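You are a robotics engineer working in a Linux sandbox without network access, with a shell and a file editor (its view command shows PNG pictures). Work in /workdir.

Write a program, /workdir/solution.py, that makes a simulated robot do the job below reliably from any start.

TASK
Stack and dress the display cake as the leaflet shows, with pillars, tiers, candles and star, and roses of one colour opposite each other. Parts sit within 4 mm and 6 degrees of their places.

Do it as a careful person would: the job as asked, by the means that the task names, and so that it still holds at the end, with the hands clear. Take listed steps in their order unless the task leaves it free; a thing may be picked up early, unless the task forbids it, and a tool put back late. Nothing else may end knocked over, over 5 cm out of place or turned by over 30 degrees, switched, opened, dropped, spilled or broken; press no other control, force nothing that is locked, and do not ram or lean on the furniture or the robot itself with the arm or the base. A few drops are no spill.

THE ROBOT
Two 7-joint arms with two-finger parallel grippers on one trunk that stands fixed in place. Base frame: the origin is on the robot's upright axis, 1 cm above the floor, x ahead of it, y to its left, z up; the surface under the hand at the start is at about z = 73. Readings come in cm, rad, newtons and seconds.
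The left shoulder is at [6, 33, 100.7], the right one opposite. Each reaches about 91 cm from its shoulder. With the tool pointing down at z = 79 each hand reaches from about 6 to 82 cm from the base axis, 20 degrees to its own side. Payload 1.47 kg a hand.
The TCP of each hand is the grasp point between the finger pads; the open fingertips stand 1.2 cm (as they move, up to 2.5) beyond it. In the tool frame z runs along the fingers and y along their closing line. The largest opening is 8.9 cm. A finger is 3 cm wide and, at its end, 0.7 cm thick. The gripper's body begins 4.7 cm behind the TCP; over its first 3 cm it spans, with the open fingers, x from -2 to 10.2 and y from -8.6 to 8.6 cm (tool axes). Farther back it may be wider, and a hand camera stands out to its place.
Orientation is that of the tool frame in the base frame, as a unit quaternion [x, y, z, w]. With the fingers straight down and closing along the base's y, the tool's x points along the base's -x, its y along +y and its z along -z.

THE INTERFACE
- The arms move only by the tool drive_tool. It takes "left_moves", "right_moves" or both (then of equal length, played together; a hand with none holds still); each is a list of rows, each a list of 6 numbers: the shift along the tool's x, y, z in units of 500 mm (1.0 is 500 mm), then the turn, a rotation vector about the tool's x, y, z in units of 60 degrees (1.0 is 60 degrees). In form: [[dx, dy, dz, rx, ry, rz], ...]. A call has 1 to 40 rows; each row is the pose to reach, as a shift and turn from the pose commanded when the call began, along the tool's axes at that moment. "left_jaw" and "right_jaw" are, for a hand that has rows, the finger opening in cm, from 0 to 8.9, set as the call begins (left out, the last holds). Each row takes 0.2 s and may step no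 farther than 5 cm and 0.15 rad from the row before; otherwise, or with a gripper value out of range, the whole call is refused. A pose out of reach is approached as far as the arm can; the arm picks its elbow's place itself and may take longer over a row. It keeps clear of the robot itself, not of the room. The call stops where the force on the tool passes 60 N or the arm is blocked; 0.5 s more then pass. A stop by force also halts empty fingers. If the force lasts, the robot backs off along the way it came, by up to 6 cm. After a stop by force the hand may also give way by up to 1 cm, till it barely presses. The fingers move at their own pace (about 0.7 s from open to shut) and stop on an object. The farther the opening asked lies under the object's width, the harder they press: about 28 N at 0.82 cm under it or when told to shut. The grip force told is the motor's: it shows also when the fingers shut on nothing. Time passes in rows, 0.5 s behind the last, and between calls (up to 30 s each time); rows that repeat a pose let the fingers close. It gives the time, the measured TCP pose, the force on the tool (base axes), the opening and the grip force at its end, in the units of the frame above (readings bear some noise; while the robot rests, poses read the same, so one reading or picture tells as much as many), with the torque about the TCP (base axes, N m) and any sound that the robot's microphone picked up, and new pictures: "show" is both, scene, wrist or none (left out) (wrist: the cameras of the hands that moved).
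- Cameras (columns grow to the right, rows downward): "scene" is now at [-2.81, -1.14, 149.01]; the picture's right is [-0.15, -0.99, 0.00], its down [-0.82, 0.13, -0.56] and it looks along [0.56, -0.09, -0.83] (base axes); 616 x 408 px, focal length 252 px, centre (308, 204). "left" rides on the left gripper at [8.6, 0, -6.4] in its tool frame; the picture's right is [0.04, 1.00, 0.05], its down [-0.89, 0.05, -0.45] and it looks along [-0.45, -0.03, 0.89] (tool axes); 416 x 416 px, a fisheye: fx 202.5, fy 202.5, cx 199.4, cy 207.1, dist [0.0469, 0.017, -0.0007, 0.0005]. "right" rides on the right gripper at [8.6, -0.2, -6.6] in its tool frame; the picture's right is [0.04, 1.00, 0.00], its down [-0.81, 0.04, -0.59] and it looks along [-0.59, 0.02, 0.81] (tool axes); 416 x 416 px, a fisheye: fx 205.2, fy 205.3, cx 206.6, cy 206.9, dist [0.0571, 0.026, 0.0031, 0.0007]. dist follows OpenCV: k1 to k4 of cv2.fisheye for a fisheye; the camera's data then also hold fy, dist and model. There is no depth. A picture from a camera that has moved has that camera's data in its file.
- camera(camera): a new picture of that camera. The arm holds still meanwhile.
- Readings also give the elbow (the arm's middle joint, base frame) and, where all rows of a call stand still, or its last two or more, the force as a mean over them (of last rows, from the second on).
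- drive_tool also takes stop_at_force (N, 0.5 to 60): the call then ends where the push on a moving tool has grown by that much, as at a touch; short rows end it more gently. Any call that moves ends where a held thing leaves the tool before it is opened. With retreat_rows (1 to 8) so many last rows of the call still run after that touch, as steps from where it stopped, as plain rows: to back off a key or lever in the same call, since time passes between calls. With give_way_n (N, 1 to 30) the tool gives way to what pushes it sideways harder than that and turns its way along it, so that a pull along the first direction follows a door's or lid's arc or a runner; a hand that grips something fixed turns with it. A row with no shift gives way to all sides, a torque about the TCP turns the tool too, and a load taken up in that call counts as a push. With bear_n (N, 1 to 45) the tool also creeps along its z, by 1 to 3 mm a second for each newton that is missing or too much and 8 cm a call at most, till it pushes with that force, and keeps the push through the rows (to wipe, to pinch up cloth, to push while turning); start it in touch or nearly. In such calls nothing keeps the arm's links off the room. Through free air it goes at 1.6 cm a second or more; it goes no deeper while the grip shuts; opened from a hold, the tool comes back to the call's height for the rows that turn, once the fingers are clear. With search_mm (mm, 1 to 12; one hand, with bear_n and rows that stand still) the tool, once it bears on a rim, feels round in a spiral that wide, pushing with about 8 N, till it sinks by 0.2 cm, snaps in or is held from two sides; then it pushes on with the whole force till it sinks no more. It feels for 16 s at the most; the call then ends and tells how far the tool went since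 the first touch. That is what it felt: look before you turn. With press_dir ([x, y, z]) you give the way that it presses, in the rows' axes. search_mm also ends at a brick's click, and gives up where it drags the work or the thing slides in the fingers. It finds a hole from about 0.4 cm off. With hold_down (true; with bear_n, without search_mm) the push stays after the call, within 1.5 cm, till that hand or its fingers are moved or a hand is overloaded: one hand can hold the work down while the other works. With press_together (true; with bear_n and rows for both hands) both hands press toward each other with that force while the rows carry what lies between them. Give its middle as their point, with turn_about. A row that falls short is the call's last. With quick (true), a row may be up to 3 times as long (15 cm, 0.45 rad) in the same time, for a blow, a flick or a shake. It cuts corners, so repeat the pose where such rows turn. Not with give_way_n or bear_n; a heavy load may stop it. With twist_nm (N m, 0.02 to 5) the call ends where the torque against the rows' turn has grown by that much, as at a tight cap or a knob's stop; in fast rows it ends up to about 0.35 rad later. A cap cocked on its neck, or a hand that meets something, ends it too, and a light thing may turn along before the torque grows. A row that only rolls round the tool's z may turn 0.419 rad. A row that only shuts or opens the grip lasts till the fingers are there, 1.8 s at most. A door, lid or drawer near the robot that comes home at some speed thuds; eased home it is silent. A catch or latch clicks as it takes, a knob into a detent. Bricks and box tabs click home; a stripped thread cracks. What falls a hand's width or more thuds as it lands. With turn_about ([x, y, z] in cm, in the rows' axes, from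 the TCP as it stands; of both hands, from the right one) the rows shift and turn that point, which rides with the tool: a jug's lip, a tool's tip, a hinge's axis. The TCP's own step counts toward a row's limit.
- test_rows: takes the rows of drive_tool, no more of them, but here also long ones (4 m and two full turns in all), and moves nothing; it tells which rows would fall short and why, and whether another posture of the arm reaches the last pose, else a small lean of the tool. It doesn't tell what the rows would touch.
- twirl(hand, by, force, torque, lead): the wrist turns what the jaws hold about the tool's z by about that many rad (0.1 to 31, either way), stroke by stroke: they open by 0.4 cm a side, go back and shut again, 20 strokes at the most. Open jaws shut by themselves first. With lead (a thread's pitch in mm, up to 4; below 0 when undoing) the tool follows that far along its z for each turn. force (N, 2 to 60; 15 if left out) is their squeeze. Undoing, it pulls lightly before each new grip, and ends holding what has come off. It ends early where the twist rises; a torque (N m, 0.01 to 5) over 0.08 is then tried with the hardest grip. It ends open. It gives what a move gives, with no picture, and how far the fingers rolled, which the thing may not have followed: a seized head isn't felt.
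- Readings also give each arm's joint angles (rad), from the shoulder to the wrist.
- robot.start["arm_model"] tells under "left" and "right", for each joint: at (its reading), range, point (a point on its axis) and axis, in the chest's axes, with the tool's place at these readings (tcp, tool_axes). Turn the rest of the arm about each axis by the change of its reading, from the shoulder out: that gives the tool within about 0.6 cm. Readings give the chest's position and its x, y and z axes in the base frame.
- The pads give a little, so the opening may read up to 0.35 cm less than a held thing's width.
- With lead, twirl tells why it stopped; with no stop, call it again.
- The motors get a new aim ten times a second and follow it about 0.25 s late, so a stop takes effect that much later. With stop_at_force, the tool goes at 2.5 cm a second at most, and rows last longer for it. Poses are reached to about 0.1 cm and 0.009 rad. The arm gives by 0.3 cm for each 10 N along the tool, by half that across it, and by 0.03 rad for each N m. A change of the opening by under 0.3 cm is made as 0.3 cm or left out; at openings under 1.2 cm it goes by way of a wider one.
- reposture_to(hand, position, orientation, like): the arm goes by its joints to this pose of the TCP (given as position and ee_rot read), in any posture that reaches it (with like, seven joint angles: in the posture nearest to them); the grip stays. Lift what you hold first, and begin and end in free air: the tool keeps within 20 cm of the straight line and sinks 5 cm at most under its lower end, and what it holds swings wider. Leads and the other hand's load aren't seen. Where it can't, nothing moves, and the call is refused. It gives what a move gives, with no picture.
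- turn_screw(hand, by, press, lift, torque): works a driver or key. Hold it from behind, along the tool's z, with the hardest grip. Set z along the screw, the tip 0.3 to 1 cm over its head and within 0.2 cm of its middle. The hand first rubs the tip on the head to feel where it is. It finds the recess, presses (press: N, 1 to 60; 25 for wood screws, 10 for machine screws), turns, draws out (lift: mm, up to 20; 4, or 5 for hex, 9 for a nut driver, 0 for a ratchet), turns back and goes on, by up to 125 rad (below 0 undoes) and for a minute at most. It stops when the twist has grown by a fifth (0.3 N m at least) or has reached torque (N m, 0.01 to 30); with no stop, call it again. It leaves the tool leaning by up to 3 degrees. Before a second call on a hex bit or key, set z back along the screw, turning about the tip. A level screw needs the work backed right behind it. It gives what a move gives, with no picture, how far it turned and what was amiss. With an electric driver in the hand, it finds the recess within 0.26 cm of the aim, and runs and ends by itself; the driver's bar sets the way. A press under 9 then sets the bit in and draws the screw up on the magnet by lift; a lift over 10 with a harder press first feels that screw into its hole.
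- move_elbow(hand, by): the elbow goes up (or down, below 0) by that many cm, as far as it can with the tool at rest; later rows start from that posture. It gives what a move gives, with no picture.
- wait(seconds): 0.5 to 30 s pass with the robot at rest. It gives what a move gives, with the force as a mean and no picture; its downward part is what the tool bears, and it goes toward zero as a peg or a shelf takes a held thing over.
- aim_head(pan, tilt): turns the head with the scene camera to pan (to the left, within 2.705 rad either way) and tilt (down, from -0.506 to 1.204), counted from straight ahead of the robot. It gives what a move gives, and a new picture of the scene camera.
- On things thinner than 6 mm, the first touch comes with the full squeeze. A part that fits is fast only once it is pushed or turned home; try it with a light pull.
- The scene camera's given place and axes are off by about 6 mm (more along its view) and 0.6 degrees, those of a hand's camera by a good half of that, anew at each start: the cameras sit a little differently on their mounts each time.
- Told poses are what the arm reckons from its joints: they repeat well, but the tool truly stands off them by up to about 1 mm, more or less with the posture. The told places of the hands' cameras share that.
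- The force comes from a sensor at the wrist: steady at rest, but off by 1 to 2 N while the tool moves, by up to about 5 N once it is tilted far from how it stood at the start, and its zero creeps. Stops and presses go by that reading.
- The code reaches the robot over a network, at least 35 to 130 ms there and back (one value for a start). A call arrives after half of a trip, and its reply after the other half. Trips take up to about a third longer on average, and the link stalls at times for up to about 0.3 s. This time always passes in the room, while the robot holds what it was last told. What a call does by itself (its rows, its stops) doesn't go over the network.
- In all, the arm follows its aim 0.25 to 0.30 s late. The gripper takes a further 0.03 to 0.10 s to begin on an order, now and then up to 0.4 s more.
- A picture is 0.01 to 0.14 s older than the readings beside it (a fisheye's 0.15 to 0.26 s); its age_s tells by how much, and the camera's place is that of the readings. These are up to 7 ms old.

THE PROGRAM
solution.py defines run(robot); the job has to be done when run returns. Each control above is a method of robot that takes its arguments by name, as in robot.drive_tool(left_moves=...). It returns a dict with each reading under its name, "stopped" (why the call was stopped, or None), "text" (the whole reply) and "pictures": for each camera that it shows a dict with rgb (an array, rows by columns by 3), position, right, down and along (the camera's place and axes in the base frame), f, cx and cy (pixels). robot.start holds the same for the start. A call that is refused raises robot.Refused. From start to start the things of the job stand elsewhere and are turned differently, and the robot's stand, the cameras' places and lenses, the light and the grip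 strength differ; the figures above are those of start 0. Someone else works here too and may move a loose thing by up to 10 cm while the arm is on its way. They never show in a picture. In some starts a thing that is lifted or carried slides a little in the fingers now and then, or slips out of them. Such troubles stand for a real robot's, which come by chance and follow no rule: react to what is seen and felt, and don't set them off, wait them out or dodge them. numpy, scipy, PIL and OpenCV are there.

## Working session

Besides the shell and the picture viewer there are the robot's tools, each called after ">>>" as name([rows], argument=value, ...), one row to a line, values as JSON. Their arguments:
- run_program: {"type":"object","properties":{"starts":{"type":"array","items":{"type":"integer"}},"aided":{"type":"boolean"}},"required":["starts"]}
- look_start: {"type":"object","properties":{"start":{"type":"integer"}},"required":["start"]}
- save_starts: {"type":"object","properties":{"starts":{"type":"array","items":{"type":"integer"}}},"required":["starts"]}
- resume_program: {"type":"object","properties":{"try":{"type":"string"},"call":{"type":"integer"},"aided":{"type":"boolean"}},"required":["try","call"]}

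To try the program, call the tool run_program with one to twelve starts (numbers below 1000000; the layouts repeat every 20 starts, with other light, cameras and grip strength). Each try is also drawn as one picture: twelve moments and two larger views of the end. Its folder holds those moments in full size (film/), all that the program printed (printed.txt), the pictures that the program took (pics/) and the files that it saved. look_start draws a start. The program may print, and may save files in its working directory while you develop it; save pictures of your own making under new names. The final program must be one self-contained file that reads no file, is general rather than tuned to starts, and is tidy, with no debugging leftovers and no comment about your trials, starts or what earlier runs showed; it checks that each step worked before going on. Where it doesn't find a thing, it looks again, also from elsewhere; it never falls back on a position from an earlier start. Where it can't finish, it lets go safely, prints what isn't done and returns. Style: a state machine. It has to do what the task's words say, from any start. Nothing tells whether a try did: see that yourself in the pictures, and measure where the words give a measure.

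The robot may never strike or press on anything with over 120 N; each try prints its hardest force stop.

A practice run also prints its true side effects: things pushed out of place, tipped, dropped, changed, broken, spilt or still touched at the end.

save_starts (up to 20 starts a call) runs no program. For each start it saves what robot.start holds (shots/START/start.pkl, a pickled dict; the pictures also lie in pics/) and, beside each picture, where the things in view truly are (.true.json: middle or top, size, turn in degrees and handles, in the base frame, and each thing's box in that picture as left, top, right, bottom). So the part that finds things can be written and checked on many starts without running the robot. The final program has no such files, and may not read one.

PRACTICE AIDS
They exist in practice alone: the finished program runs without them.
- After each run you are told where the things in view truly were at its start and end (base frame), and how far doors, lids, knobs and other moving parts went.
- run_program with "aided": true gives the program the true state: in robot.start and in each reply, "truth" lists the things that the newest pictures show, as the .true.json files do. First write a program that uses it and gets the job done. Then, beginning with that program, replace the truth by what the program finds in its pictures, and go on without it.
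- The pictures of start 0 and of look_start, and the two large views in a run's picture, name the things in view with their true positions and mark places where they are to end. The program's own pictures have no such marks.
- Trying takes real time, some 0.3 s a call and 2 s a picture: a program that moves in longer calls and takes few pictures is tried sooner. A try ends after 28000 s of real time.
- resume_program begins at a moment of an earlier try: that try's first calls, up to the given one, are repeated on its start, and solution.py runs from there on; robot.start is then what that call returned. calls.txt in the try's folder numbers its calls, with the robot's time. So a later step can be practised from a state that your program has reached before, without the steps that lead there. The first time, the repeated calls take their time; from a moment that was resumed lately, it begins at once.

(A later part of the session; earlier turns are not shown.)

```bash
cd /workdir && cat src/00_head.py src/10_camera.py src/20_shapes.py
```

```text
"""Stack and dress the display cake as its leaflet shows.

A state machine (class Job) surveys the table, calibrates both hand cameras on the holes of the
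bottom tier and reads the leaflet. For each seat, in the leaflet's order, it then locates, grasps,
carries, aims, inserts, releases and verifies one part.

Lengths are in cm. Poses are 4x4 matrices in the base frame. A part's own frame has its origin at
the foot and z along the axis. Shapes are given at nominal size; the kit's scale is measured.
"""
import itertools
from contextlib import suppress
from copy import copy
from dataclasses import dataclass
from enum import Enum, auto

import cv2
import numpy as np
from numpy.linalg import inv, norm
from scipy.optimize import least_squares
from scipy.spatial.transform import Rotation

UP = np.array([0.0, 0.0, 1.0])
DOWNWARD = np.diag([-1.0, 1.0, -1.0, 1.0])      # the tool pointing down, its camera toward the robot
HAND_EYE = np.array([8.6, 0.0, -6.5])           # about where that camera sits on the tool
WIDE_OPEN = 8.9


class Trouble(Exception):
    """A step did not work out."""


class NoWay(Trouble):
    """A move is not possible; nothing was touched."""


# ---------------------------------------------------------------------------------- geometry

def unit(v):
    return v / (norm(v, axis=-1, keepdims=True) + 1e-12)


def pose(position=(0, 0, 0), rotation=np.eye(3)):
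    result = np.eye(4)
    result[:3, :3], result[:3, 3] = rotation, position
    return result


def turn(axis, degrees):
    """The pose that turns about the x, y or z axis; many poses for many angles."""
    i, j = {"x": (1, 2), "y": (2, 0), "z": (0, 1)}[axis]
    result = np.tile(np.eye(4), np.shape(degrees) + (1, 1))
    result[..., i, i] = result[..., j, j] = np.cos(np.radians(degrees))
    result[..., j, i] = np.sin(np.radians(degrees))
    result[..., i, j] = -result[..., j, i]
    return result


def shift(x=0.0, y=0.0, z=0.0):
    """The pose that only shifts; many poses for many shifts."""
    offsets = np.stack(np.broadcast_arrays(x, y, z), -1)
    result = np.tile(np.eye(4), offsets.shape[:-1] + (1, 1))
    result[..., :3, 3] = offsets
    return result


def twist(vector):
    """The pose for a shift (first three numbers) and a rotation vector (last three)."""
    return pose(vector[:3], Rotation.from_rotvec(vector[3:]).as_matrix())


def rotation_vector(poses):
    return Rotation.from_matrix(poses[..., :3, :3]).as_rotvec()


def apply(poses, points):
    """Points (n, 3) moved by one pose, or by each of many."""
    return points @ np.swapaxes(poses[..., :3, :3], -1, -2) + poses[..., None, :3, 3]


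def heading(frame):
    return np.degrees(np.arctan2(frame[1, 0], frame[0, 0]))


def lean(frame):
    return np.degrees(np.arccos(np.clip(frame[..., 2, 2], -1, 1)))


def wrapped(angle, period=360):
    return (angle + period / 2) % period - period / 2


def ring(radius, count, height=0.0, first=0.0):
    angles = np.radians(first) + np.arange(count) * 2 * np.pi / count
    return np.stack([radius * np.cos(angles), radius * np.sin(angles), np.full(count, height)], 1)


def span(reach, step):
    count = int(round(reach / step))
    return np.arange(-count, count + 1) * step


def grid(*axes):
    """Every combination of the values, as one flat array for each axis."""
    return [values.ravel() for values in np.meshgrid(*axes, indexing="ij")]


# ----------------------------------------------------------------------------------- cameras

# Each paint's hue and its tolerance, then the strengths of colour over which it fades in and out.
PAINTS = {
    "cream": (70, 60, -1, 0, 0.45, 0.65),
    "white": (0, 999, -1, 0, 0.25, 0.45),
    "stem": (0, 999, -1, 0, 0.2, 0.45),
    "wood": (55, 30, -0.1, 0.2, 0.8, 1.1),
    "dowel": (55, 30, 0.1, 0.3, 0.8, 1.1),
    "gold": (68, 24, 0.55, 0.85, 8, 9),
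    "wax": (35, 30, 0.5, 0.78, 8, 9),
    "ribbon": (30, 30, 0.4, 0.7, 8, 9),
    "red": (5, 32, 0.55, 0.9, 8, 9),
    "yellow": (79, 22, 0.55, 0.95, 8, 9),
    "paper": (0, 999, -1, 0, 0.3, 0.5),
    "print": (68, 25, 0.25, 0.5, 8, 9),
    "hole": (0, 999, -1, 0, 8, 9),
}
PALE_PAINTS = ("cream", "white", "wood")
ICING = (1.0, 0.95, 0.82)


@dataclass(eq=False)
class Camera:
    """What is learnt about a camera: its true place as seen from its told one, and its colour cast."""
    name: str
    mount: np.ndarray
    gains: np.ndarray


class View:
    """One picture, with the means to look up points of the room in it."""

    def __init__(self, picture, camera):
        self.camera, self.age = camera, picture.get("age_s", 0.0)
        self.told = pose(picture["position"], np.stack([picture[axis] for axis in ("right", "down", "along")], 1))
        self.focal = np.array([picture["f"], picture.get("fy", picture["f"])])
        self.centre = np.array([picture["cx"], picture["cy"]]) - 0.5
        self.fisheye = picture.get("dist")
        self.rgb = picture["rgb"].astype(np.float32) / 255
        self.usable = np.pad(np.ones(np.subtract(self.rgb.shape[:2], 6), np.uint8), 3)
        if self.fisheye is not None:
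            rows, columns = np.indices(self.usable.shape)
            self.usable[np.hypot(columns - columns.mean(), rows - rows.mean()) > 0.55 * len(rows)] = 0

    @property
    def frame(self):
        return self.told @ self.camera.mount

    @property
    def eye(self):
        return self.frame[:3, 3]

    def project(self, points):
        local = (points - self.eye) @ self.frame[:3, :3]
        if self.fisheye is None:
            return self.centre + self.focal * local[..., :2] / np.maximum(local[..., 2:], 1e-3)
        angle = np.arctan2(np.hypot(local[..., :1], local[..., 1:2]), local[..., 2:])
        bent = angle * np.polyval([*self.fisheye[::-1], 1], angle ** 2)
        return self.centre + self.focal * bent * unit(local[..., :2])

    def hull(self, points):
        return cv2.convexHull(self.project(points).round().astype(np.int32))

    def cover(self, points):
        """Mark what lies behind the hull of these points as hidden."""
        cv2.fillConvexPoly(self.usable, self.hull(points), 0)

    def shows(self, pixels):
        columns, rows = np.moveaxis(np.clip(pixels + 0.5, 0, np.array(self.usable.shape[::-1]) - 1).astype(int), -1, 0)
        return self.usable[rows, columns] > 0

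    def sample(self, pixels):
        """The colours, with the cast taken out, at pixels (rows, columns, 2)."""
        colours = cv2.remap(self.rgb, pixels.astype(np.float32), None, cv2.INTER_CUBIC)
        return np.maximum(colours, 0) * self.camera.gains.astype(np.float32)


def likeness(colours, paint):
    """How much each colour looks like the paint (a row of PAINTS), from 0 to 1."""
    red, green, blue = np.moveaxis(np.log(colours + 0.02), -1, 0)
    hue, tolerance, faint, full, rich, garish = paint
    strength = np.hypot(red - green, green - blue)
    off = wrapped(np.degrees(np.arctan2(green - blue, red - green)) - hue) * np.minimum(strength / 0.25, 1)
    within = np.minimum((strength - faint) / (full - faint), (garish - strength) / (garish - rich)).clip(0, 1)
    return within * np.exp(-(off / tolerance) ** 4)


# ------------------------------------------------------------------------------------ shapes

@dataclass(frozen=True)
class Kind:
    """What is known of one kind of thing, at nominal size."""
    profile: tuple          # (radius, height, paint of the stretch that begins here), foot first
    holes: tuple = ()       # (x, y, radius) of each hole in the deck
    deck: float = 0.0       # height of the face that carries other parts
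    body: float = 0.0       # height of the middle of what is seen
    peg: float = 0.0        # how far it sinks into, or onto, its seat
    catch: float = 0.18     # how far apart the tries lie when its hole is felt for
    entry: float = 0.6      # how far it must have sunk to be let go
    grip: float = 0.0       # height at which the pads take it
    tips: float = 0.0       # height down to which the fingertips reach
    width: float = 0.0      # its width between the pads
    squeeze: float = 0.9    # how far under that width the jaws are driven
    soft: bool = False      # whether it narrows as a whole in a grip
    rest: int = 90          # the lean, in degrees, at which it is best set down on the table
    wobble: int = 0         # degrees by which it can tip toward a pad
    count: int = 1          # how many the kit has
    period: int = 0         # degrees after which it looks the same; 0 if it is round
    block: tuple = (0, 0)   # for a holder, the half lengths of its straight sides


def drilled(reach, first, radius):
    return tuple((x, y, radius) for x, y, _ in ring(reach, 4, 0, first))


def rose(paint):
    return Kind(((0.12, 0, "stem"), (0.21, 0.25, "stem"), (0.21, 1.8, paint), (0.68, 1.85, paint),
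                 (1.22, 2.14, paint), (1.43, 2.82, paint), (1.05, 3.35, paint), (0.48, 3.7, paint)),
                body=2.75, peg=1.8, grip=2.7, tips=1.8, width=2.75, squeeze=0.55, rest=62, wobble=18, count=2)


KINDS = {
    "bottom tier": Kind(((10.5, 0, "gold"), (10.5, 0.4, "gold"), (8.9, 0.4, None), (8.55, 1.05, "ribbon"),
                         (8.55, 2.95, "cream"), (8.5, 7.0, "cream"), (8.38, 7.28, "cream"), (8.1, 7.4, "cream")),
                        holes=drilled(6.6, 0, 0.25) + drilled(4.243, 45, 0.51), deck=7.4, body=7.4, period=90),
    "middle tier": Kind(((6.2, 1.0, "white"), (6.2, 1.4, "white"), (5.55, 1.4, None), (5.25, 2.05, "ribbon"),
                         (5.25, 3.2, "cream"), (5.2, 5.6, "cream"), (5.08, 5.88, "cream"), (4.8, 6.0, "cream"),
                         (0.6, 6.0, "dowel"), (0.6, 8.4, "dowel"), (0.42, 8.6, "dowel")),
                        holes=drilled(4.1, 0, 0.25), deck=6.0, body=6.0, peg=1.0, grip=7.5, tips=6.35, width=1.2,
                        catch=0.3, entry=-0.5, squeeze=0.45, soft=True, rest=0, period=90),
    "top tier": Kind(((3.05, 0.1, None), (2.85, 0.6, "ribbon"), (2.85, 1.65, "cream"), (2.8, 4.2, "cream"),
                      (2.68, 4.48, "cream"), (2.4, 4.6, "cream")),
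                     holes=((0, 0, 0.27),), deck=4.6, body=3.0, peg=2.6, grip=3.0, tips=1.3, width=5.6,
                     catch=0.3, squeeze=0.5, soft=True, rest=0),
    "pillar": Kind(((0.3, 0, "white"), (0.47, 0.35, "white"), (0.47, 3.5, "white"), (0.95, 3.5, "white"),
                    (0.95, 3.88, "white"), (0.79, 4.35, "white"), (0.71, 7.5, "white"), (0.9, 8.18, "white"),
                    (0.9, 8.7, "white")),
                   holes=((0, 0, 0.48),), deck=8.7, body=6.5, peg=3.5, grip=8.3, tips=6.3, width=1.75,
                   catch=0.28, count=4),
    "candle": Kind(((0.12, 0, "gold"), (0.21, 0.25, "gold"), (0.21, 1.8, "gold"), (0.4, 1.8, "gold"),
                    (0.66, 2.08, "gold"), (0.68, 2.58, "gold"), (0.45, 2.58, "wax"), (0.45, 8.0, "wax"),
                    (0.22, 8.35, "wax")),
                   body=5.2, peg=1.8, grip=6.9, tips=5.6, width=0.9, count=4),
    "star": Kind(((0.12, 0, "gold"), (0.22, 0.25, "gold"), (0.22, 1.5, "gold"), (0.6, 1.5, "gold"),
                  (0.6, 1.7, "gold"), (0.22, 1.7, "gold"), (0.22, 4.5, "gold")),
                 body=5.5, peg=1.5, grip=5.7, tips=4.4, width=0.6, period=180),
    "red rose": rose("red"),
    "yellow rose": rose("yellow"),
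    "pillar holder": Kind(((0.5, 0, "wood"), (0.5, 4.4, "wood")), deck=4.4, body=4.4, period=90, block=(5.15, 5.15),
                          holes=drilled(4.243, 45, 0.51)),
    "candle holder": Kind(((0.5, 0, "wood"), (0.5, 2.6, "wood")), deck=2.6, body=2.6, period=180, block=(6.7, 7.9),
                          holes=tuple((x, y, 0.25) for x, y in zip(*grid(span(5, 5), span(6, 6))))),
}
ROSES = ("red rose", "yellow rose")
ROSE_LEANS = (62, 80, 131)      # degrees at which a rose lies on its side
STAR_RADII, STAR_THICKNESS, WICK = (2.4, 1.05), 0.6, 0.6
LEAFLET_LEAN, LEAFLET_FOOT = 29.4, 0.4
LEAFLET_HEIGHT, PLAN_CENTRE, PLAN_RADIUS, PLAN_ROSES = 0.71, (0.165, 0.155, 0), 0.122, 0.083    # in leaflet widths


class Solid:
    """A stack of upright slabs with rounded corners: (half length, half width, radius, bottom, top)."""

    def __init__(self, *slabs):
        self.slabs = np.array(slabs, float)

    def distance(self, points):
        """How far the points (in its own frame) lie outside; rough beyond a hand's width."""
        hull = np.r_[self.slabs[:, :3].max(0), self.slabs[:, 3].min(), self.slabs[:, 4].max()]
        result = self.slab_distance(points, hull)
        near = result < 4
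        result[near] = self.slab_distance(points[near][:, None], self.slabs.T).min(1)
        return result

    @staticmethod
    def slab_distance(points, slab):
        x, y, z = np.moveaxis(points, -1, 0)
        aside = np.hypot(np.maximum(np.abs(x) - slab[0], 0), np.maximum(np.abs(y) - slab[1], 0)) - slab[2]
        above = np.maximum(slab[3] - z, z - slab[4])
        return np.hypot(np.maximum(aside, 0), np.maximum(above, 0))


class Figure(Solid):
    """A solid with edges: (point, tangent, both faces' normals, outward, always seen, paint)."""
    turned = False      # whether it is round but for its holes

    def __init__(self, slabs, edges):
        super().__init__(*slabs)
        (self.points, self.tangents, self.face_a, self.face_b, self.outward, self.marked,
         paints) = map(np.array, zip(*edges))
        self.paints, self.on_hole = np.array([PAINTS[paint] for paint in paints]), paints == "hole"
        self.worth = np.where(self.on_hole | (paints == "stem"), 3, 1)
        self.polarity = 1.0 * self.on_hole - (paints == "wood")      # 1: darker inside, -1: lighter

    def hides(self, points, eye, grow):
        """Which points it hides from the eye when widened by a margin (all in its own frame)."""
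        return np.zeros(len(points), bool)

    def contour(self, eye):
        """Indices of the edges seen from the eye (in its own frame)."""
        sight = eye - self.points
        front_a, front_b = (sight * self.face_a).sum(1) > 0, (sight * self.face_b).sum(1) > 0
        seen = np.flatnonzero(np.where(self.marked, front_b, front_a != front_b))
        return seen[~self.hides(self.points[seen], eye, -0.02)]


class Leaflet(Figure):
    """The card that leans back from its lower right corner, with the cake's plan in a gold ring."""

    def __init__(self, width):
        axes = width * turn("y", LEAFLET_LEAN)[:3, :3] @ np.array([[0, 0, -1], [1, 0, 0], [0, 1, 0]])
        half = np.array([0.5, LEAFLET_HEIGHT / 2, 0])
        lines = [(half * (1 + out + share * along), along * half / 20, out, "paper")
                 for out, along in zip(ring(1, 4), ring(1, 4, 0, 90)) for share in span(1, 1 / 20)]
        lines += [(PLAN_CENTRE + PLAN_RADIUS * out, along * PLAN_RADIUS / 4, out, "print")
                  for out, along in zip(ring(1, 60), ring(1, 60, 0, 90))]
        self.front, self.extent = unit(axes[:, 2]), axes @ (2 * half)
        self.roses = (PLAN_CENTRE + ring(PLAN_ROSES, 4)[:, None] + ring(0.006, 8)) @ axes.T
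        super().__init__([], [(axes @ point, axes @ along, self.front, self.front, axes @ out, True, paint)
                              for point, along, out, paint in lines])

    def distance(self, points):
        beyond = np.concatenate([points - self.extent, -points[..., 1:2], points @ self.front[:, None]], -1)
        return norm(np.maximum(beyond - 0.3, 0), axis=-1)


class Shape(Figure):
    """A part or holder of the kit."""

    def __init__(self, name, scale):
        kind = KINDS[name]
        self.name, self.scale = name, scale
        self.period, self.catch, self.entry, self.squeeze, self.soft, self.rest, self.wobble = (
            kind.period, kind.catch, kind.entry, kind.squeeze, kind.soft, kind.rest, kind.wobble)
        self.deck, self.body, self.peg, self.grip, self.tips, self.width = (
            scale * value for value in (kind.deck, kind.body, kind.peg, kind.grip, kind.tips, kind.width))
        self.holes = [(np.array([x, y, kind.deck]) * scale, radius * scale) for x, y, radius in kind.holes]
        self.block = scale * np.array(kind.block)
        self.turned = name != "star" and not self.block.any()
        self.profile = scale * np.array([point[:2] for point in kind.profile])
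        self.radius, self.height = self.profile.max(0)
        stretch = np.searchsorted(self.profile[:, 1], self.body - 0.01) - 1
        self.paint, self.girth = kind.profile[stretch][2], self.profile[stretch, 0] + self.block.mean()
        stretches = [(a, b) for a, b in zip(self.profile, self.profile[1:]) if b[1] > a[1]]
        self.drums = [(min(a[0], b[0]), a[1], b[1]) for a, b in stretches]
        slabs = [(*self.block, max(a[0], b[0]), a[1], b[1]) for a, b in stretches]
        edges = self.block_edges() if self.block.any() else self.turned_edges([point[2] for point in kind.profile])
        self.spins = np.arange(0, 360, 15)      # turns about the axis at which it can be taken
        if name == "star":
            self.girth, self.spins = STAR_RADII[1] * scale, np.array([0, 180])
            edges += self.plate_edges()
            slabs.append((self.radius - 0.3, 0, STAR_THICKNESS / 2, self.body - self.radius, self.height))
        if name == "candle":
            slabs.append((0, 0, 0.1, self.height, self.height + WICK * scale))
        super().__init__(slabs, edges)

    def by_its_points(self):
        """The star as it has to be taken when it lies flat."""
        flat = copy(self)
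        flat.width, flat.spins = 2 * self.radius, self.spins + 90
        flat.grip = self.body + self.radius * np.tan(np.radians(18))
        return flat

    def turned_edges(self, paints):
        """The rims, side lines and holes of a round part."""
        count = 120 if self.radius > 4 else 48
        spokes = ring(1, count)
        corners = np.vstack([(0, self.profile[0, 1]), self.profile, (0, self.height)])
        paints = paints[:1] + paints
        normals = unit(np.diff(corners, axis=0)[:, ::-1] * (1, -1))
        edges = []
        for i, (radius, height) in enumerate(self.profile):
            marked = paints[i] != paints[i + 1]
            if paints[i] and paints[i + 1]:
                for out, along in zip(spokes, ring(radius * 2 * np.pi / count, count, 0, 90)):
                    a, b = (n[0] * out + n[1] * UP for n in normals[i:i + 2])
                    away = normals[i + 1, 1] * out - normals[i + 1, 0] * UP if marked else a + b
                    edges.append((radius * out + height * UP, along, a, b, away, marked, paints[i + 1]))
        sides = list(zip(spokes, ring(1, count, 0, -180 / count), ring(1, count, 0, 180 / count)))
        for low, high, normal, paint in zip(corners, corners[1:], normals, paints):
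            pieces = int(np.ceil((high[1] - low[1]) / 0.25)) if paint else 0
            for piece in range(pieces):
                step = (high - low) / pieces
                radius, height = low + step * (piece + 0.5)
                edges += [(radius * out + height * UP, step[0] * out + step[1] * UP,
                           normal[0] * a + normal[1] * UP, normal[0] * b + normal[1] * UP, out, False, paint)
                          for out, a, b in sides]
        for centre, radius in self.holes:
            edges += [(centre + radius * out, np.cross(UP, out) * radius * np.pi / 8, UP, UP, out, True, "hole")
                      for out in ring(1, 16)]
        return edges

    def block_edges(self):
        """The straight edges of a holder's top."""
        half = np.r_[self.block, 0]
        edges = [(out * (half + self.radius) + share * along * half + self.height * UP, along * half / 12,
                  out, UP, out, True, "wood")
                 for out, along in zip(ring(1, 4), ring(1, 4, 0, 90)) for share in span(1, 1 / 12)]
        self.radius += norm(half)
        return edges

    def plate_edges(self):
        """The outline of the star's plate, which lies in the part's x-z plane."""
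        flat = ring(1, 10, 0, 90)[:, :2] * np.tile(STAR_RADII, 5)[:, None] * self.scale
        corners = np.stack([flat[:, 0], np.zeros(10), flat[:, 1] + self.body], 1)
        self.radius, _, self.height = corners.max(0)
        across = np.array([0, STAR_THICKNESS * self.scale / 2, 0])
        sides = np.roll(corners, -1, 0) - corners
        normals = unit(np.cross(across, sides))
        edges = []
        for i, (corner, side, normal) in enumerate(zip(corners, sides, normals)):
            for sign in (-1, 1):
                face = unit(sign * across)
                edges += [(corner + share * side + sign * across, side / 6, face, normal, face + normal, False, "gold")
                          for share in (np.arange(6) + 0.5) / 6]
                if i % 2 == 0:
                    edges.append((corner + sign * across / 2, across, normals[i - 1], normal,
                                  normals[i - 1] + normal, False, "gold"))
        return edges

    def hides(self, points, eye, grow):
        rays = np.where(np.abs(eye - points) < 1e-9, 1e-9, eye - points)
        if self.block.any():
            half = np.r_[self.block + self.profile[0, 0] + grow, self.height / 2 - 0.05]
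            ends = np.sort([(UP * self.height / 2 + sign * half - points) / rays for sign in (-1, 1)], 0).clip(0, 1)
            return ends[0].max(1) < ends[1].min(1)
        nearest = -(points[:, :2] * rays[:, :2]).sum(1) / (rays[:, :2] ** 2).sum(1)
        hidden = np.zeros(len(points), bool)
        for radius, low, high in self.drums:
            ends = np.sort([(level - points[:, 2]) / rays[:, 2] for level in (low + 0.02, high - 0.05)], 0).clip(0, 1)
            closest = points[:, :2] + nearest.clip(*ends)[:, None] * rays[:, :2]
            hidden |= (ends[1] > ends[0]) & (norm(closest, axis=1) < radius + grow)
        return hidden | self.plate_hides(points, unit(rays), grow) if self.name == "star" else hidden

    def plate_hides(self, points, rays, grow):
        outer, inner = np.multiply(STAR_RADII, self.scale)
        starts = points - UP * self.body
        steps = np.maximum(span(outer, 0.15) - (starts * rays).sum(1, keepdims=True), 0)
        x, y, z = np.moveaxis(starts[:, None] + steps[..., None] * rays[:, None], -1, 0)
        off_tip = np.abs(wrapped(np.arctan2(x, z), 0.4 * np.pi))
        rim = outer * inner * np.sin(np.pi / 5) / (outer * np.sin(off_tip) + inner * np.sin(np.pi / 5 - off_tip))
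        return ((np.hypot(x, z) < rim + grow) & (np.abs(y) < STAR_THICKNESS * self.scale / 2 + grow)).any(1)


@dataclass(eq=False)
class Thing:
    """A shape at a place. It rides on its carrier: a holder, a tier or a hand."""
    shape: Solid
    local: np.ndarray
    carrier: object = None
    speed: float = 0.0      # cm a second at which it slips along the table

    @property
    def pose(self):
        return self.local if self.carrier is None else self.carrier.pose @ self.local

    @property
    def middle(self):
        return (self.pose @ shift(z=self.shape.body))[:3, 3]

    @property
    def top(self):
        return apply(self.pose, self.shape.points)[:, 2].max()

    def put(self, where, carrier):
        self.carrier, self.local = carrier, where if carrier is None else inv(carrier.pose) @ where

    def distance(self, points):
        return self.shape.distance(apply(inv(self.pose), points))

    def hides(self, points, eye):
        """Which of the points it hides from the eye."""
        shape, inward = self.shape, inv(self.pose)
        points, (eye,) = apply(inward, points), apply(inward, eye[None])
        hidden = norm(np.cross(unit(points - eye), UP * shape.height / 2 - eye), axis=1) < np.hypot(
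            shape.radius, shape.height / 2) + 0.2
        if hidden.any():
            hidden[hidden] = shape.hides(points[hidden], eye, 0.12)
        return hidden
```

```bash
cd /workdir && cat src/40_arm.py src/50_plan.py
```

```text
# -------------------------------------------------------------------------------------- arms

ELBOW_FOLD = 2.95       # rad beyond which the arm comes too near itself


def fingertip(gap):
    """How far the fingertips stand beyond the TCP at this opening."""
    return np.interp(gap, (0, 1.5, 3, 5, 7, WIDE_OPEN), (2.5, 2.55, 2.5, 2.3, 1.9, 1.25))


def hand_balls(gap):
    """The gripper and its camera as balls (x, y, z, radius) in the tool frame."""
    tip, inner = fingertip(gap), gap / 2
    root = np.array([0, inner + 1.5, tip - 4.8, 1.6])
    knuckle = np.array([0, 3.8 + 0.38 * gap, -4.1 - 0.27 * gap, 1.4])
    finger = np.array([(x, inner + 0.35, tip - 0.35, 0.38) for x in (-1.15, -0.4, 0.4, 1.15)]
                      + [(x, inner + 0.68, tip - back, 0.72) for x in span(0.8, 0.8) for back in (1.5, 2.6, 3.7)]
                      + [root, (root + knuckle) / 2, knuckle])
    body = [(0, y, -7.3, 3.0) for y in span(2.9, 2.9)] + [(0, y, -11.5, 3.9) for y in (-2, 2)]
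    body += [(0, 0, -16, 4.7), (0, 0, -20.5, 4.7), (9.2, 0, -8.3, 2.4), (6, 0, -10.7, 1.8), (-4.2, 0, -10.2, 2.7)]
    return np.vstack([finger, finger * (1, -1, 1, 1), body])


def hand_hulls(gap):
    """Convex sets of points (tool frame) that between them cover the gripper."""
    tip, inner = fingertip(gap), gap / 2
    finger = [((-1.7, 1.7), (inner - 0.12, inner + 1.0), (tip - 1, tip + 0.2)),
              ((-1.7, 1.7), (inner - 0.12, inner + 1.7), (tip - 4.2, tip - 0.6)),
              ((-1.8, 1.8), (inner, inner + 3.0), (tip - 6.5, tip - 3.2)),
              ((-1.8, 1.8), (0.5 + 0.35 * gap, 5.4 + 0.35 * gap), (-8, tip - 5.9))]
    boxes = [np.stack(grid(*(np.linspace(*ends, 5) for ends in box)), 1)
             for box in finger + [((-2.6, 2.6), (-5.4, 5.4), (-8, -4.7))]]
    return boxes + [box * (1, -1, 1) for box in boxes[:-1]]


class Link:
    """The robot's controls, and its newest readings."""

    def __init__(self, robot):
        self.robot, self.reading = robot, dict(robot.start)

    def call(self, control, **arguments):
        try:
            reply = getattr(self.robot, control)(**arguments)
        except self.robot.Refused as refusal:
            raise NoWay(f"{control} was refused: {refusal}") from refusal
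        self.reading.update(reply)
        return reply

    def look(self, camera):
        return View(self.call("camera", camera=camera.name)["pictures"][camera.name], camera)


class Arm:
    """One arm: its kinematics, its bulk, its moves and its camera."""

    def __init__(self, link, side):
        self.link, self.side = link, side
        model = link.reading["arm_model"][side]
        chest = pose(link.reading["chest position"], np.transpose(link.reading["chest axes"]))
        self.rest, self.limits = np.array(model["at"]), np.transpose(model["range"])
        self.limits[1, 3] = min(self.limits[1, 3], ELBOW_FOLD)
        self.pivots = apply(chest, np.array(model["point"]))
        self.axes = unit(np.array(model["axis"]) @ chest[:3, :3].T)
        self.rest_tool = chest @ pose(model["tcp"], np.transpose(model["tool_axes"]))
        self.camera = Camera(side, np.eye(4), np.ones(3))
        self.load, self.commanded = None, self.pose
        self.way_out = None             # where to go back to, while the hand is down among things

    @property
    def pose(self):
        return pose(self.read("position"), Rotation.from_quat(self.read("ee_rot")).as_matrix())

    def read(self, name):
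        return np.array(self.link.reading[f"{self.side}_{name}"], float)

    def forward(self, joints):
        """The tool's pose, and each joint's pivot and axis, for many postures."""
        frames, pivots, axes = shift(np.zeros(len(joints))), [], []
        for pivot, axis, angles in zip(self.pivots, self.axes, (joints - self.rest).T):
            pivots.append(frames[:, :3, :3] @ pivot + frames[:, :3, 3])
            axes.append(frames[:, :3, :3] @ axis)
            frames[:, :3, :3] = frames[:, :3, :3] @ Rotation.from_rotvec(angles[:, None] * axis).as_matrix()
            frames[:, :3, 3] = pivots[-1] - frames[:, :3, :3] @ pivot
        return frames @ self.rest_tool, np.stack(pivots, 1), np.stack(axes, 1)

    def solve(self, targets):
        """Postures for many tool poses, and the strain of each (infinite if it is out of reach).

        The first joint is fixed so that the elbow stays up and, on the right, away from the wall.
        """
        x, y, _ = (targets[:, :3, 3] - 25 * targets[:, :3, 2] - self.pivots[0]).T
        bearing, sign = np.arctan2(y, x), np.sign(self.axes[0, 2])
        swing = bearing
        if self.side == "right":
            far = np.clip((np.hypot(x, y) - 45) / 15, 0, 1)
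            swing = (1 - far) * (np.minimum(bearing, 0) - 0.25) + far * np.maximum(bearing, 0.1)
        yaw = np.arctan2(-targets[:, 0, 1] - targets[:, 1, 0], targets[:, 1, 1] - targets[:, 0, 0])
        joints = np.stack(np.broadcast_arrays(sign * swing, 0.2, sign * (bearing - swing), 1.8, 0, 1.0,
                                              sign * (bearing - yaw) + np.pi), 1)
        for round_ in range(28):
            if round_ == 16:        # bend the wrist the other way rather than roll it over
                rolled = np.cos(joints[:, 4]) < -0.3
                joints[rolled, 4:] = joints[rolled, 4:] * (1, -1, 1) + (np.pi, 0, np.pi)
            tools, pivots, axes = self.forward(joints)
            slopes = np.concatenate([np.cross(axes, tools[:, None, :3, 3] - pivots), 30 * axes], 2)[:, 1:]
            error = np.hstack([(targets - tools)[:, :3, 3], 30 * rotation_vector(targets @ inv(tools))])
            step = (slopes @ np.linalg.solve(slopes.transpose(0, 2, 1) @ slopes + np.eye(6), error[..., None]))[..., 0]
            joints[:, 1:] += step * np.minimum(1, 0.3 / (np.abs(step).max(1, keepdims=True) + 1e-9))
        joints[:, 4:] = wrapped(joints[:, 4:], 2 * np.pi)
        slack = np.minimum(joints - self.limits[0], self.limits[1] - joints).min(1)
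        length = norm(self.pivots[3] - self.pivots[1]) + norm(self.pivots[5] - self.pivots[3])
        spare = length - norm(pivots[:, 5] - pivots[:, 1], axis=1)
        strain = sum(3 * np.maximum(1 - share, 0) for share in (slack / 0.4, spare / 3, np.abs(joints[:, 5]) / 0.3))
        return joints, np.where((norm(error, axis=1) < 0.1) & (slack > 0.12) & (spare > 0.8), strain, np.inf)

    def arm_balls(self, joints):
        """The links from the upper arm to the wrist as balls, for many postures."""
        _, pivots, axes = self.forward(joints)
        shoulder, upper, elbow, wrist, flange = (pivots[:, i] for i in (1, 2, 3, 5, 6))
        forearm = axes[:, 4] * np.sign((axes[:, 4] * (elbow - wrist)).sum(1, keepdims=True))
        behind = axes[:, 6] * (axes[:, 6] * (wrist - flange)).sum(1, keepdims=True)
        centres = [(shoulder + upper) / 2, upper, elbow - 5.5 * axes[:, 3], elbow + 3 * axes[:, 3], flange + behind,
                   wrist - 4 * axes[:, 5], wrist + 4 * axes[:, 5], *(wrist + way * forearm for way in (8, 16, 24))]
        return np.stack(centres, 1), np.full(len(centres), 5.3)

    def balls(self, joints, gap):
        """Centres and radii of the balls of arm, hand and load, for many postures."""
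        hand = hand_balls(gap)
        if self.load:
            skin = self.load.shape.points[np.linspace(0, len(self.load.shape.points) - 1, 89).astype(int)]
            hand = np.vstack([hand, np.c_[apply(self.load.local, skin), np.full(len(skin), 0.2)]])
        centres, radii = self.arm_balls(joints)
        return np.hstack([centres, apply(self.forward(joints)[0], hand[:, :3])]), np.r_[radii, hand[:, 3]]

    def distance(self, points):
        """How far the points lie outside the room that this arm needs as it stands."""
        centres, radii = self.balls(self.read("joint angles")[None], self.read("finger_gap"))
        gaps = [norm(points - centre, axis=-1) - radius for centre, radius in zip(centres[0], radii) if radius > 1.5]
        return np.min(gaps, 0) - 2.5

    def drive(self, rows, jaw=None, **options):
        """Play rows; gives why the call was stopped, or None."""
        if jaw is not None:
            options[f"{self.side}_jaw"] = float(np.clip(jaw, 0, WIDE_OPEN))
        return self.link.call("drive_tool", **{f"{self.side}_moves": rows.tolist()}, **options)["stopped"]

    def glide(self, target, speed=8.0, **options):
        """Go straight to a pose, at about so many cm a second; gives why it was stopped, or None."""
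        change = inv(self.commanded) @ target
        way, turning = change[:3, 3], rotation_vector(change)
        count = int(np.clip(np.ceil(max(norm(way) / (0.2 * speed), norm(turning) / 0.1)), 1, 39))
        shares = np.minimum(np.arange(1, count + 2) / count, 1)
        return self.arrive(target, self.drive(shares[:, None] * np.r_[way / 50, turning / np.radians(60)], **options))

    def arrive(self, target, stopped):
        """Keep track of the pose from which the next rows count."""
        self.commanded = self.pose if stopped or norm((target - self.pose)[:3, 3]) > 0.5 else target
        return stopped

    def pause(self, jaw=None):
        self.drive(np.zeros((2, 6)), jaw)

    def set_jaw(self, opening):
        """Move the fingers, and wait until they are there or press on something."""
        if abs(opening - self.read("finger_gap")) > 0.2:
            self.pause(opening)
        for _ in range(3):
            if abs(opening - self.read("finger_gap")) > 0.3 and not self.presses():
                self.pause()

    def back_out(self):
        if self.way_out is not None:
            target, self.way_out = self.way_out, None
            if self.glide(target, 2.5, stop_at_force=15):
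                raise Trouble(f"the {self.side} hand was stopped on its way out")

    def hop(self, target, joints, splits=3):
        """Go to a near pose by the joints, in halves if the robot will not do it in one."""
        orientation = Rotation.from_matrix(target[:3, :3]).as_quat().tolist()
        try:
            reply = self.link.call("reposture_to", hand=self.side, position=target[:3, 3].tolist(),
                                   orientation=orientation, like=joints.tolist())
        except NoWay:
            if not splits:
                raise
            halfway = (self.read("joint angles") + joints) / 2
            self.hop(self.forward(halfway[None])[0][0], halfway, splits - 1)
            self.hop(target, joints, splits - 1)
            return
        if self.arrive(target, reply["stopped"]):
            raise Trouble(f"the {self.side} arm was {reply['stopped']}")
        if np.abs(self.read("joint angles") - joints).max() > 0.5:
            raise Trouble(f"the {self.side} arm took another posture")

    def swing(self, target, joints):
        """Go to a pose by the joints, in hops so short that the robot keeps to the posture."""
        start = self.read("joint angles")
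        strides = 0.18 if min(start[5], joints[5]) < 0.3 else np.array([0.8] * 6 + [3.2])
        postures = np.linspace(start, joints, 2 + int(np.abs((joints - start) / strides).max()))[1:]
        for stop, posture in zip([*self.forward(postures)[0][:-1], target], postures):
            self.hop(stop, posture)

    def tuck_in(self):
        """Turn the elbow to its usual place, with the hand staying where it is."""
        joints = np.r_[self.solve(self.pose[None])[0][0, :6], self.read("joint angles")[6]]
        self.swing(self.forward(joints[None])[0][0], joints)

    def presses(self):
        return self.read("finger_force") > 1.2

    def take(self, shape):
        """Close the fingers on a part, no harder than need be. A bloom is narrower if it is taken askew."""
        for opening in shape.width - shape.squeeze - 0.4 * np.arange(3 if shape.wobble else 1):
            self.set_jaw(opening)
            if self.presses():
                break

    def holds(self, shape):
        widest = shape.height if shape.wobble else shape.width
        return self.presses() and 0.6 * shape.width < self.read("finger_gap") < widest + 0.45

    def slack_gap(self):
        """The opening that frees the load."""
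        return max(self.load.shape.width, self.read("finger_gap")) + 1

    def cover(self, view):
        """Mark what this hand hides in a view."""
        for hull in hand_hulls(self.read("finger_gap")):
            view.cover(apply(self.pose, hull))
        return view

    def look(self):
        """A picture from the hand's camera, once the arm has come to rest."""
        self.pause()
        return self.cover(self.link.look(self.camera))


# ---------------------------------------------------------------------------------- planning

STAND_OFF = 7.0     # how far behind a grip the hand looks at the part
UPRIGHT = 25        # degrees of lean beyond which a part counts as fallen
HOVER = 1.6         # how far over its seat a part's foot is aimed


def crowding(centres, radii, obstacles, margin=0.0):
    """For each set of balls a cost that grows as it nears the obstacles; infinite if it touches."""
    cost = np.zeros(len(centres))
    for obstacle in obstacles:
        free = ((obstacle.distance(centres) - 1.15 * radii - 0.05 - margin) / (0.6 + 0.7 * radii)).min(1)
        cost += np.where(free < 0, np.inf, 10 * np.maximum(1 - free, 0) ** 2)
    return cost


def opening_for(part, grip):
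    """The opening that clears the part, also if it lies along the closing line or slips along."""
    askew = 2 * abs(grip[2, 1]) * part.shape.grip
    return min(max(part.shape.width + 1.6, askew + 1) + 3 * np.sqrt(part.speed), WIDE_OPEN)


def free_drop(shape, grip):
    """How far over its seat a part with a peg must be let go from this grip, lest the fingertips touch the cake."""
    tips = np.vstack([hand_balls(shape.width + 0.5)[:4] * (1, side, 1, 1) for side in (-1, 1)])
    lowest = (apply(grip, tips[:, :3])[:, 2] - tips[:, 3]).min()
    return 0 if shape.soft else max(shape.peg + 0.15 - lowest, 0)


def grip_on(shape, pitch, offset, bite):
    """The tool's pose in the part's frame: tipped about the closing line, off the pads' middle by
    offset, and with the fingertips that far (bite) beyond the point that they take."""
    return shift(z=shape.grip) @ turn("y", -pitch) @ DOWNWARD @ shift(offset, 0, bite - fingertip(shape.width))


def grips_for(part):
    """Grips on a part as (cost, tool's pose in the part's frame), the best first."""
    shape, options = part.shape, []
    if lean(part.pose) > UPRIGHT:
        for pitch, offset, bite in itertools.product((-140, *span(120, 15)), span(1, 0.5), (1.5, 1.1, 0.8, 0.5, 0.3, 0.15)):
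            if -45 <= lean(part.pose) - abs(pitch) <= 65:
                cost = abs(pitch) / 12 + 2 * (pitch < 0) + 4 * offset ** 2 + 2.5 / bite
                options.append((cost, grip_on(shape, pitch, offset, bite)))
    else:
        for pitch, offset, shallow in itertools.product(span(45, 15), span(0.7, 0.7), (0, 0.6)):
            sine, cosine = np.sin(np.radians(pitch)), np.cos(np.radians(pitch))
            bite = (shape.grip - shape.tips - shallow - 1.3 * abs(sine) + offset * sine) / cosine
            if shape.name in ROSES:
                bite = max(bite, 0.8 - shallow / 2)
            if bite > 0.4:
                cost = abs(pitch) / 8 + (pitch / 20) ** 2 + 2 * (pitch < 0) + 4 * abs(offset) + 20 * shallow
                options.append((cost, grip_on(shape, pitch, offset, bite)))
    return sorted(options, key=lambda option: option[0])


class Planner:
    """Chooses hands, grips and ways that keep clear of everything in the scene."""

    def __init__(self, arms, scene):
        self.arms, self.scene = arms, scene
        self.shunned = []       # (arm, tool pose) of what has been tried in vain

    def other(self, arm):
        return next(each for each in self.arms if each is not arm)

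    def obstacles(self, *left_out):
        return [thing for thing in self.scene.things + self.scene.fixtures if thing not in left_out]

    @staticmethod
    def hand_cost(tools, gap, obstacles):
        """The cost of each row of tool poses (rows, steps, 4, 4) for the hand alone."""
        balls = hand_balls(gap)
        centres = apply(tools, balls[:, :3]).reshape(len(tools), -1, 3)
        return crowding(centres, np.tile(balls[:, 3], tools.shape[1]), obstacles)

    @staticmethod
    def arm_cost(arm, tools, cost, obstacles):
        """Adds to each row's finite cost what its worst pose costs the arm.

        Once the hand is loaded, it may fall short of the last pose, which is only the way back.
        """
        cost, open_rows = cost.copy(), np.isfinite(cost)
        if open_rows.any():
            joints, strain = arm.solve(tools[open_rows].reshape(-1, 4, 4))
            strain = strain.reshape(-1, tools.shape[1])
            strain[:, -1] = np.minimum(strain[:, -1], 20 if arm.load else np.inf)
            cost[open_rows] += (strain + crowding(*arm.arm_balls(joints), obstacles).reshape(strain.shape)).max(1)
        return cost

    def stance_costs(self, arms, tools, gap, lift, obstacles):
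        """For each arm, the cost of working at each tool pose, with the ways up and back from it."""
        steps = np.stack([tools, shift(z=lift) @ tools, tools @ shift(z=-STAND_OFF),
                          tools @ shift(z=-1.5), tools @ shift(z=-4), shift(z=lift / 2) @ tools], 1)
        cost = np.where(tools[:, 2, 2] < 0.05, 0.5 * (1 + tools[:, 0, 0]), np.inf)
        open_rows = np.isfinite(cost)
        if open_rows.any():
            cost[open_rows] += self.hand_cost(steps[open_rows], gap, obstacles)
        return [self.arm_cost(arm, steps[:, :3], cost + self.reluctance(arm, tools), obstacles) for arm in arms]

    def reluctance(self, arm, tools):
        """A cost for tool poses that are like ones tried in vain."""
        return sum(8.0 * (norm((tools - tool)[:, :3] * (1, 1, 1, 0.1), axis=(1, 2)) < 1.3)
                   for which, tool in self.shunned if which is arm)

    def hover_height(self, part, seat):
        """How far over its seat the part hangs free of its neighbours."""
        heights = part.shape.peg + HOVER + np.arange(8.0)
        skin = apply(shift(z=heights) @ seat.pose, part.shape.points[::7])
        free = np.min([thing.distance(skin).min(1) for thing in self.obstacles(part)], 0)
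        return heights[np.argmax(free > 1.0)]

    def taking_costs(self, arms, part, grips):
        """For each arm, the cost of taking the part with each of some like grips."""
        opening = max((opening_for(part, grip) for grip in grips), default=0)
        return self.stance_costs(arms, part.pose @ grips, opening, part.shape.peg + 1.5, self.obstacles(part))

    def seating_costs(self, arms, part, seat, spins, grip):
        """For each arm, the cost of putting the part in from this grip, at each spin about the seat's axis."""
        shape, drop = part.shape, free_drop(part.shape, grip)
        if drop > shape.peg - shape.entry + 0.2 * (part.carrier in arms):       # a part settles in the grip
            return np.full((len(arms), len(spins)), np.inf)
        tools, lift = seat.pose @ shift(z=drop + 0.3) @ spins @ grip, self.hover_height(part, seat)
        return np.add(self.stance_costs(arms, tools, shape.width + 1, lift, self.obstacles(part)), 6 * drop ** 3)

    def choose_grip(self, part, seat):
        """The best (cost, arm, tool's pose in the part's frame) to take the part, and to bring it to the seat if any."""
        shape, best = part.shape, (np.inf, None, None)
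        spins, matching = turn("z", shape.spins), (shape.spins[:, None] - shape.spins) % (shape.period or 15) == 0
        for cost, grip in grips_for(part):
            if cost + 1 > best[0]:
                break
            level = np.abs((part.pose @ spins @ grip)[:, 2, 1]) < 0.2
            totals = self.taking_costs(self.arms, part, spins[level] @ grip)
            if not np.isfinite(totals).any():
                continue
            if seat:
                gives = self.seating_costs(self.arms, part, seat, spins, grip)
                totals = [take + np.where(matching, give, np.inf).min(1)[level] for take, give in zip(totals, gives)]
            for arm, total in zip(self.arms, totals):
                total += cost + 0.03 * abs(part.middle[1] - arm.pivots[0, 1])
                if total.min() < best[0]:
                    best = (total.min(), arm, spins[level][total.argmin()] @ grip)
        return best

    def choose_pinch(self, rose):
        """The best (cost, arm, tool's pose in the rose's frame) to take its bloom anyhow, out of a tight place."""
        best, upright = (np.inf, None, None), inv(rose.pose) @ shift(*rose.middle - rose.shape.grip * UP)
        pitch, offset, bite, flip = grid(span(45, 15), span(1, 0.5), (0.8, 0.4), (0, 180))
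        pinches = turn("z", flip) @ grip_on(rose.shape, pitch, offset, bite)
        for bearing in range(0, 180, 10):
            grips = upright @ turn("z", bearing) @ pinches
            for arm, total in zip(self.arms, self.taking_costs(self.arms, rose, grips)):
                total += 10 * np.abs(grips[:, 2, 1]) + 4 * offset ** 2 + 2.5 / bite
                if total.min() < best[0]:
                    best = (total.min(), arm, grips[total.argmin()])
        return best

    def choose_errand(self, seats, parts):
        """The (seat, part, arm, grip) to go on with. With no seat, the part has to be laid down anew first."""
        def offers(seat, choice):
            return [(*self.choose_grip(part, seat), seat, part) for part in choice if not seat or seat.takes(part)]

        fallen = [part for part in parts if lean(part.pose) > UPRIGHT and any(seat.takes(part) for seat in seats)]
        pinches = ([(*self.choose_pinch(part), None, part)] for part in fallen if part.shape.name in ROSES)
        for options in itertools.chain((offers(seat, fallen) for seat in (*seats, None)),
                                       (offers(seat, parts) for seat in seats), pinches):
            cost, arm, grip, seat, part = min(options, key=lambda option: option[0], default=[np.inf] * 5)
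            if np.isfinite(cost):
                return seat, part, arm, grip
        raise NoWay(f"no hand can bring the {seats[0].shape.name} to its seat")

    def choose_spin(self, arm, seat):
        """The turn about its seat's axis in which the held part is best put in; None if there is no room."""
        part = arm.load
        spins = turn("z", np.arange(0, 360, part.shape.period or 5))
        tools = seat.pose @ spins @ inv(part.local)
        cost, = self.seating_costs([arm], part, seat, spins, inv(part.local))
        cost += 0.4 * norm(rotation_vector(inv(arm.pose) @ tools), axis=1)
        mouth = apply(seat.pose, (part.shape.peg + 0.3) * UP[None])
        cost += [2.0 * any(thing.hides(mouth, eye)[0] for thing in self.scene.others(part))
                 for eye, in apply(tools, HAND_EYE[None])]
        return spins[cost.argmin()] if np.isfinite(cost.min()) else None

    def choose_rest(self, arm):
        """The tool's pose that sets the held part down on a free spot of the table, as near as may be to how it rests."""
        part, obstacles = arm.load, self.obstacles(arm.load)
        spin, tilt = grid(np.arange(0, 360, 30), span(65, 5))
        tools = turn("z", spin) @ turn("y", tilt) @ DOWNWARD
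        tools = inv(shift(*(tools @ part.local @ shift(z=part.shape.height / 2))[:, :3, 3].T)) @ tools
        balls = hand_balls(arm.slack_gap())
        part_low = apply(tools @ part.local, part.shape.points)[..., 2].min(1) - part.shape.profile[0, 1]
        hand_low = (apply(tools, balls[:, :3])[..., 2] - 1.3 * balls[:, 3]).min(1)
        tools = shift(z=0.1 - np.minimum(part_low, hand_low)) @ tools
        unrest = 0.5 * np.abs(lean(tools @ part.local) - part.shape.rest) + 6 * np.maximum(part_low - hand_low, 0)
        tools, unrest = (each[unrest < unrest.min() + 8] for each in (tools, unrest))
        for spot in self.scene.free_spots()[:30]:
            cost, = self.stance_costs([arm], shift(*spot) @ tools, arm.slack_gap(), 2 * HOVER, obstacles)
            if np.isfinite(cost).any():
                return shift(*spot) @ tools[np.argmin(cost + unrest)]
        raise NoWay(f"no room to set the {part.shape.name} down")

    def choose_showing(self, arm):
        """A pose from which the other hand looks level at the held part, and poses that turn the part before it."""
        other, obstacles, side = self.other(arm), self.obstacles(arm.load), np.sign(arm.pivots[0, 1])
        x, y, z, bearing = grid((30, 37, 44), side * np.array([6, 13, 20]), (28, 35, 42), (45, 60, 75))
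        spots = shift(x, y, self.scene.level + z) @ turn("z", side * bearing)
        watches = spots @ turn("y", 90) @ turn("z", 180) @ shift(-HAND_EYE[0] - 3, 0, -7)
        tools = spots[:, None] @ turn("z", np.arange(0, 360, 60)) @ DOWNWARD
        joints, cost = other.solve(watches)
        cost += crowding(*other.balls(joints, WIDE_OPEN), obstacles, 2.0)
        joints, strain = arm.solve(tools.reshape(-1, 4, 4))
        cost += np.minimum(strain + crowding(*arm.arm_balls(joints), obstacles), 20).reshape(len(spots), -1).mean(1)
        best = np.argmin(cost)
        if cost[best] > 15:
            raise NoWay(f"no room to show the {arm.load.shape.name} to the other hand")
        return watches[best], tools[best, np.argsort(joints[:, 6].reshape(len(spots), -1)[best])]

    def viewpoints(self, arm, point, aims):
        """Tool poses, turned unlike each other, that have the point at these places in the tool frame."""
        ahead, aside, spin = grid((-15, 0, 15, 30, 45), span(22, 22), np.arange(0, 360, 30))
        turned = shift(*point) @ turn("x", aside) @ turn("y", -ahead) @ turn("z", spin) @ DOWNWARD
        chosen, novelty = [], np.full(len(turned), 3.0)
        for aim in aims:
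            tools = turned @ inv(shift(*aim))
            joints, cost = arm.solve(tools)
            cost += crowding(*arm.balls(joints, WIDE_OPEN), self.obstacles() + [self.other(arm)], 1.5)
            cost += np.hypot(ahead, aside) / 20 + 0.5 * tools[:, 0, 0] - 5 * novelty
            pick = np.argmin(cost)
            if np.isfinite(cost[pick]):
                chosen.append((joints[pick, 6], tools[pick]))
                novelty = np.minimum(novelty, norm(turned - turned[pick], axis=1) @ (1, 0, 1.5, 0))
        return [tool for _, tool in sorted(chosen, key=lambda choice: choice[0])]

    def route(self, arm, goal):
        """Poses and postures that lead to the goal over what stands between, no higher than need be."""
        def climb(end, height, pull):
            """Stops on the way from an end up to that height, drawn in toward the shoulder by a share (pull)."""
            rise = max(height - end[2, 3], 0)
            upward = [shift(z=min(rise, 7) if pull else rise) @ end] if rise > 1 else []
            return upward + [shift(*(pull * (arm.pivots[0] - end[:3, 3])[:2]), rise) @ end] * bool(pull)

        obstacles = self.obstacles(arm.load) + [self.other(arm)]
        here, gap, best = arm.pose, arm.read("finger_gap"), (np.inf, None)
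        for over, pull in itertools.product(np.arange(0, 44, 4), (0, 0.12, 0.25)):
            height, detour = min(here[2, 3], goal[2, 3]) + over, 0.2 * over + 15 * pull
            if detour > best[0]:
                continue
            stops = np.array(climb(here, height, pull) + climb(goal, height, pull)[::-1] + [goal])
            joints, strain = arm.solve(stops)
            stops, joints = (each[np.r_[np.isfinite(strain[:-1]), True]] for each in (stops, joints))
            postures = np.vstack([arm.read("joint angles"), joints])
            path = np.vstack([np.linspace(a, b, 3 + int(np.abs((b - a) * (30, 30, 30, 30, 20, 20, 8)).max()))
                              for a, b in zip(postures, postures[1:])])
            centres, radii = arm.balls(path, gap)
            free = np.array([(obstacle.distance(centres) - radii).min(1) for obstacle in obstacles])
            wanted = np.minimum(np.minimum(free[:, 0], free[:, -1]), 2.5) - 0.1
            short = np.maximum(wanted - free.min(1), 0)
            if (short <= np.maximum(0.5 * wanted, 0.1)).all() and detour + 5 * short.sum() < best[0]:
                best = (detour + 5 * short.sum(), list(zip(stops, joints)))
        if best[1] is None:
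            raise NoWay(f"no clear way for the {arm.side} hand")
        return best[1]

    def travel(self, arm, goal):
        try:
            for stop, joints in self.route(arm, goal) if norm(goal - arm.commanded) > 0.01 else []:
                arm.swing(stop, joints)
        except NoWay:
            self.shunned.append((arm, goal))
            raise

    def park(self, arm, *ways):
        """Take the hand to its own side, from where its camera overlooks the table.

        It goes high up if the other arm is near that place, or is bound for a point that is.
        """
        x, y, z = arm.pivots[0]
        goal = shift(x + 24, y + 3, z + 7) @ turn("z", -30 * np.sign(y)) @ DOWNWARD
        room = self.other(arm).distance(apply(goal, hand_balls(WIDE_OPEN)[:, :3])).min()
        if room < 9 or any(norm(point[:2] - goal[:2, 3]) < 24 for point in ways):
            goal = shift(z=28) @ goal
        self.travel(arm, goal)
```

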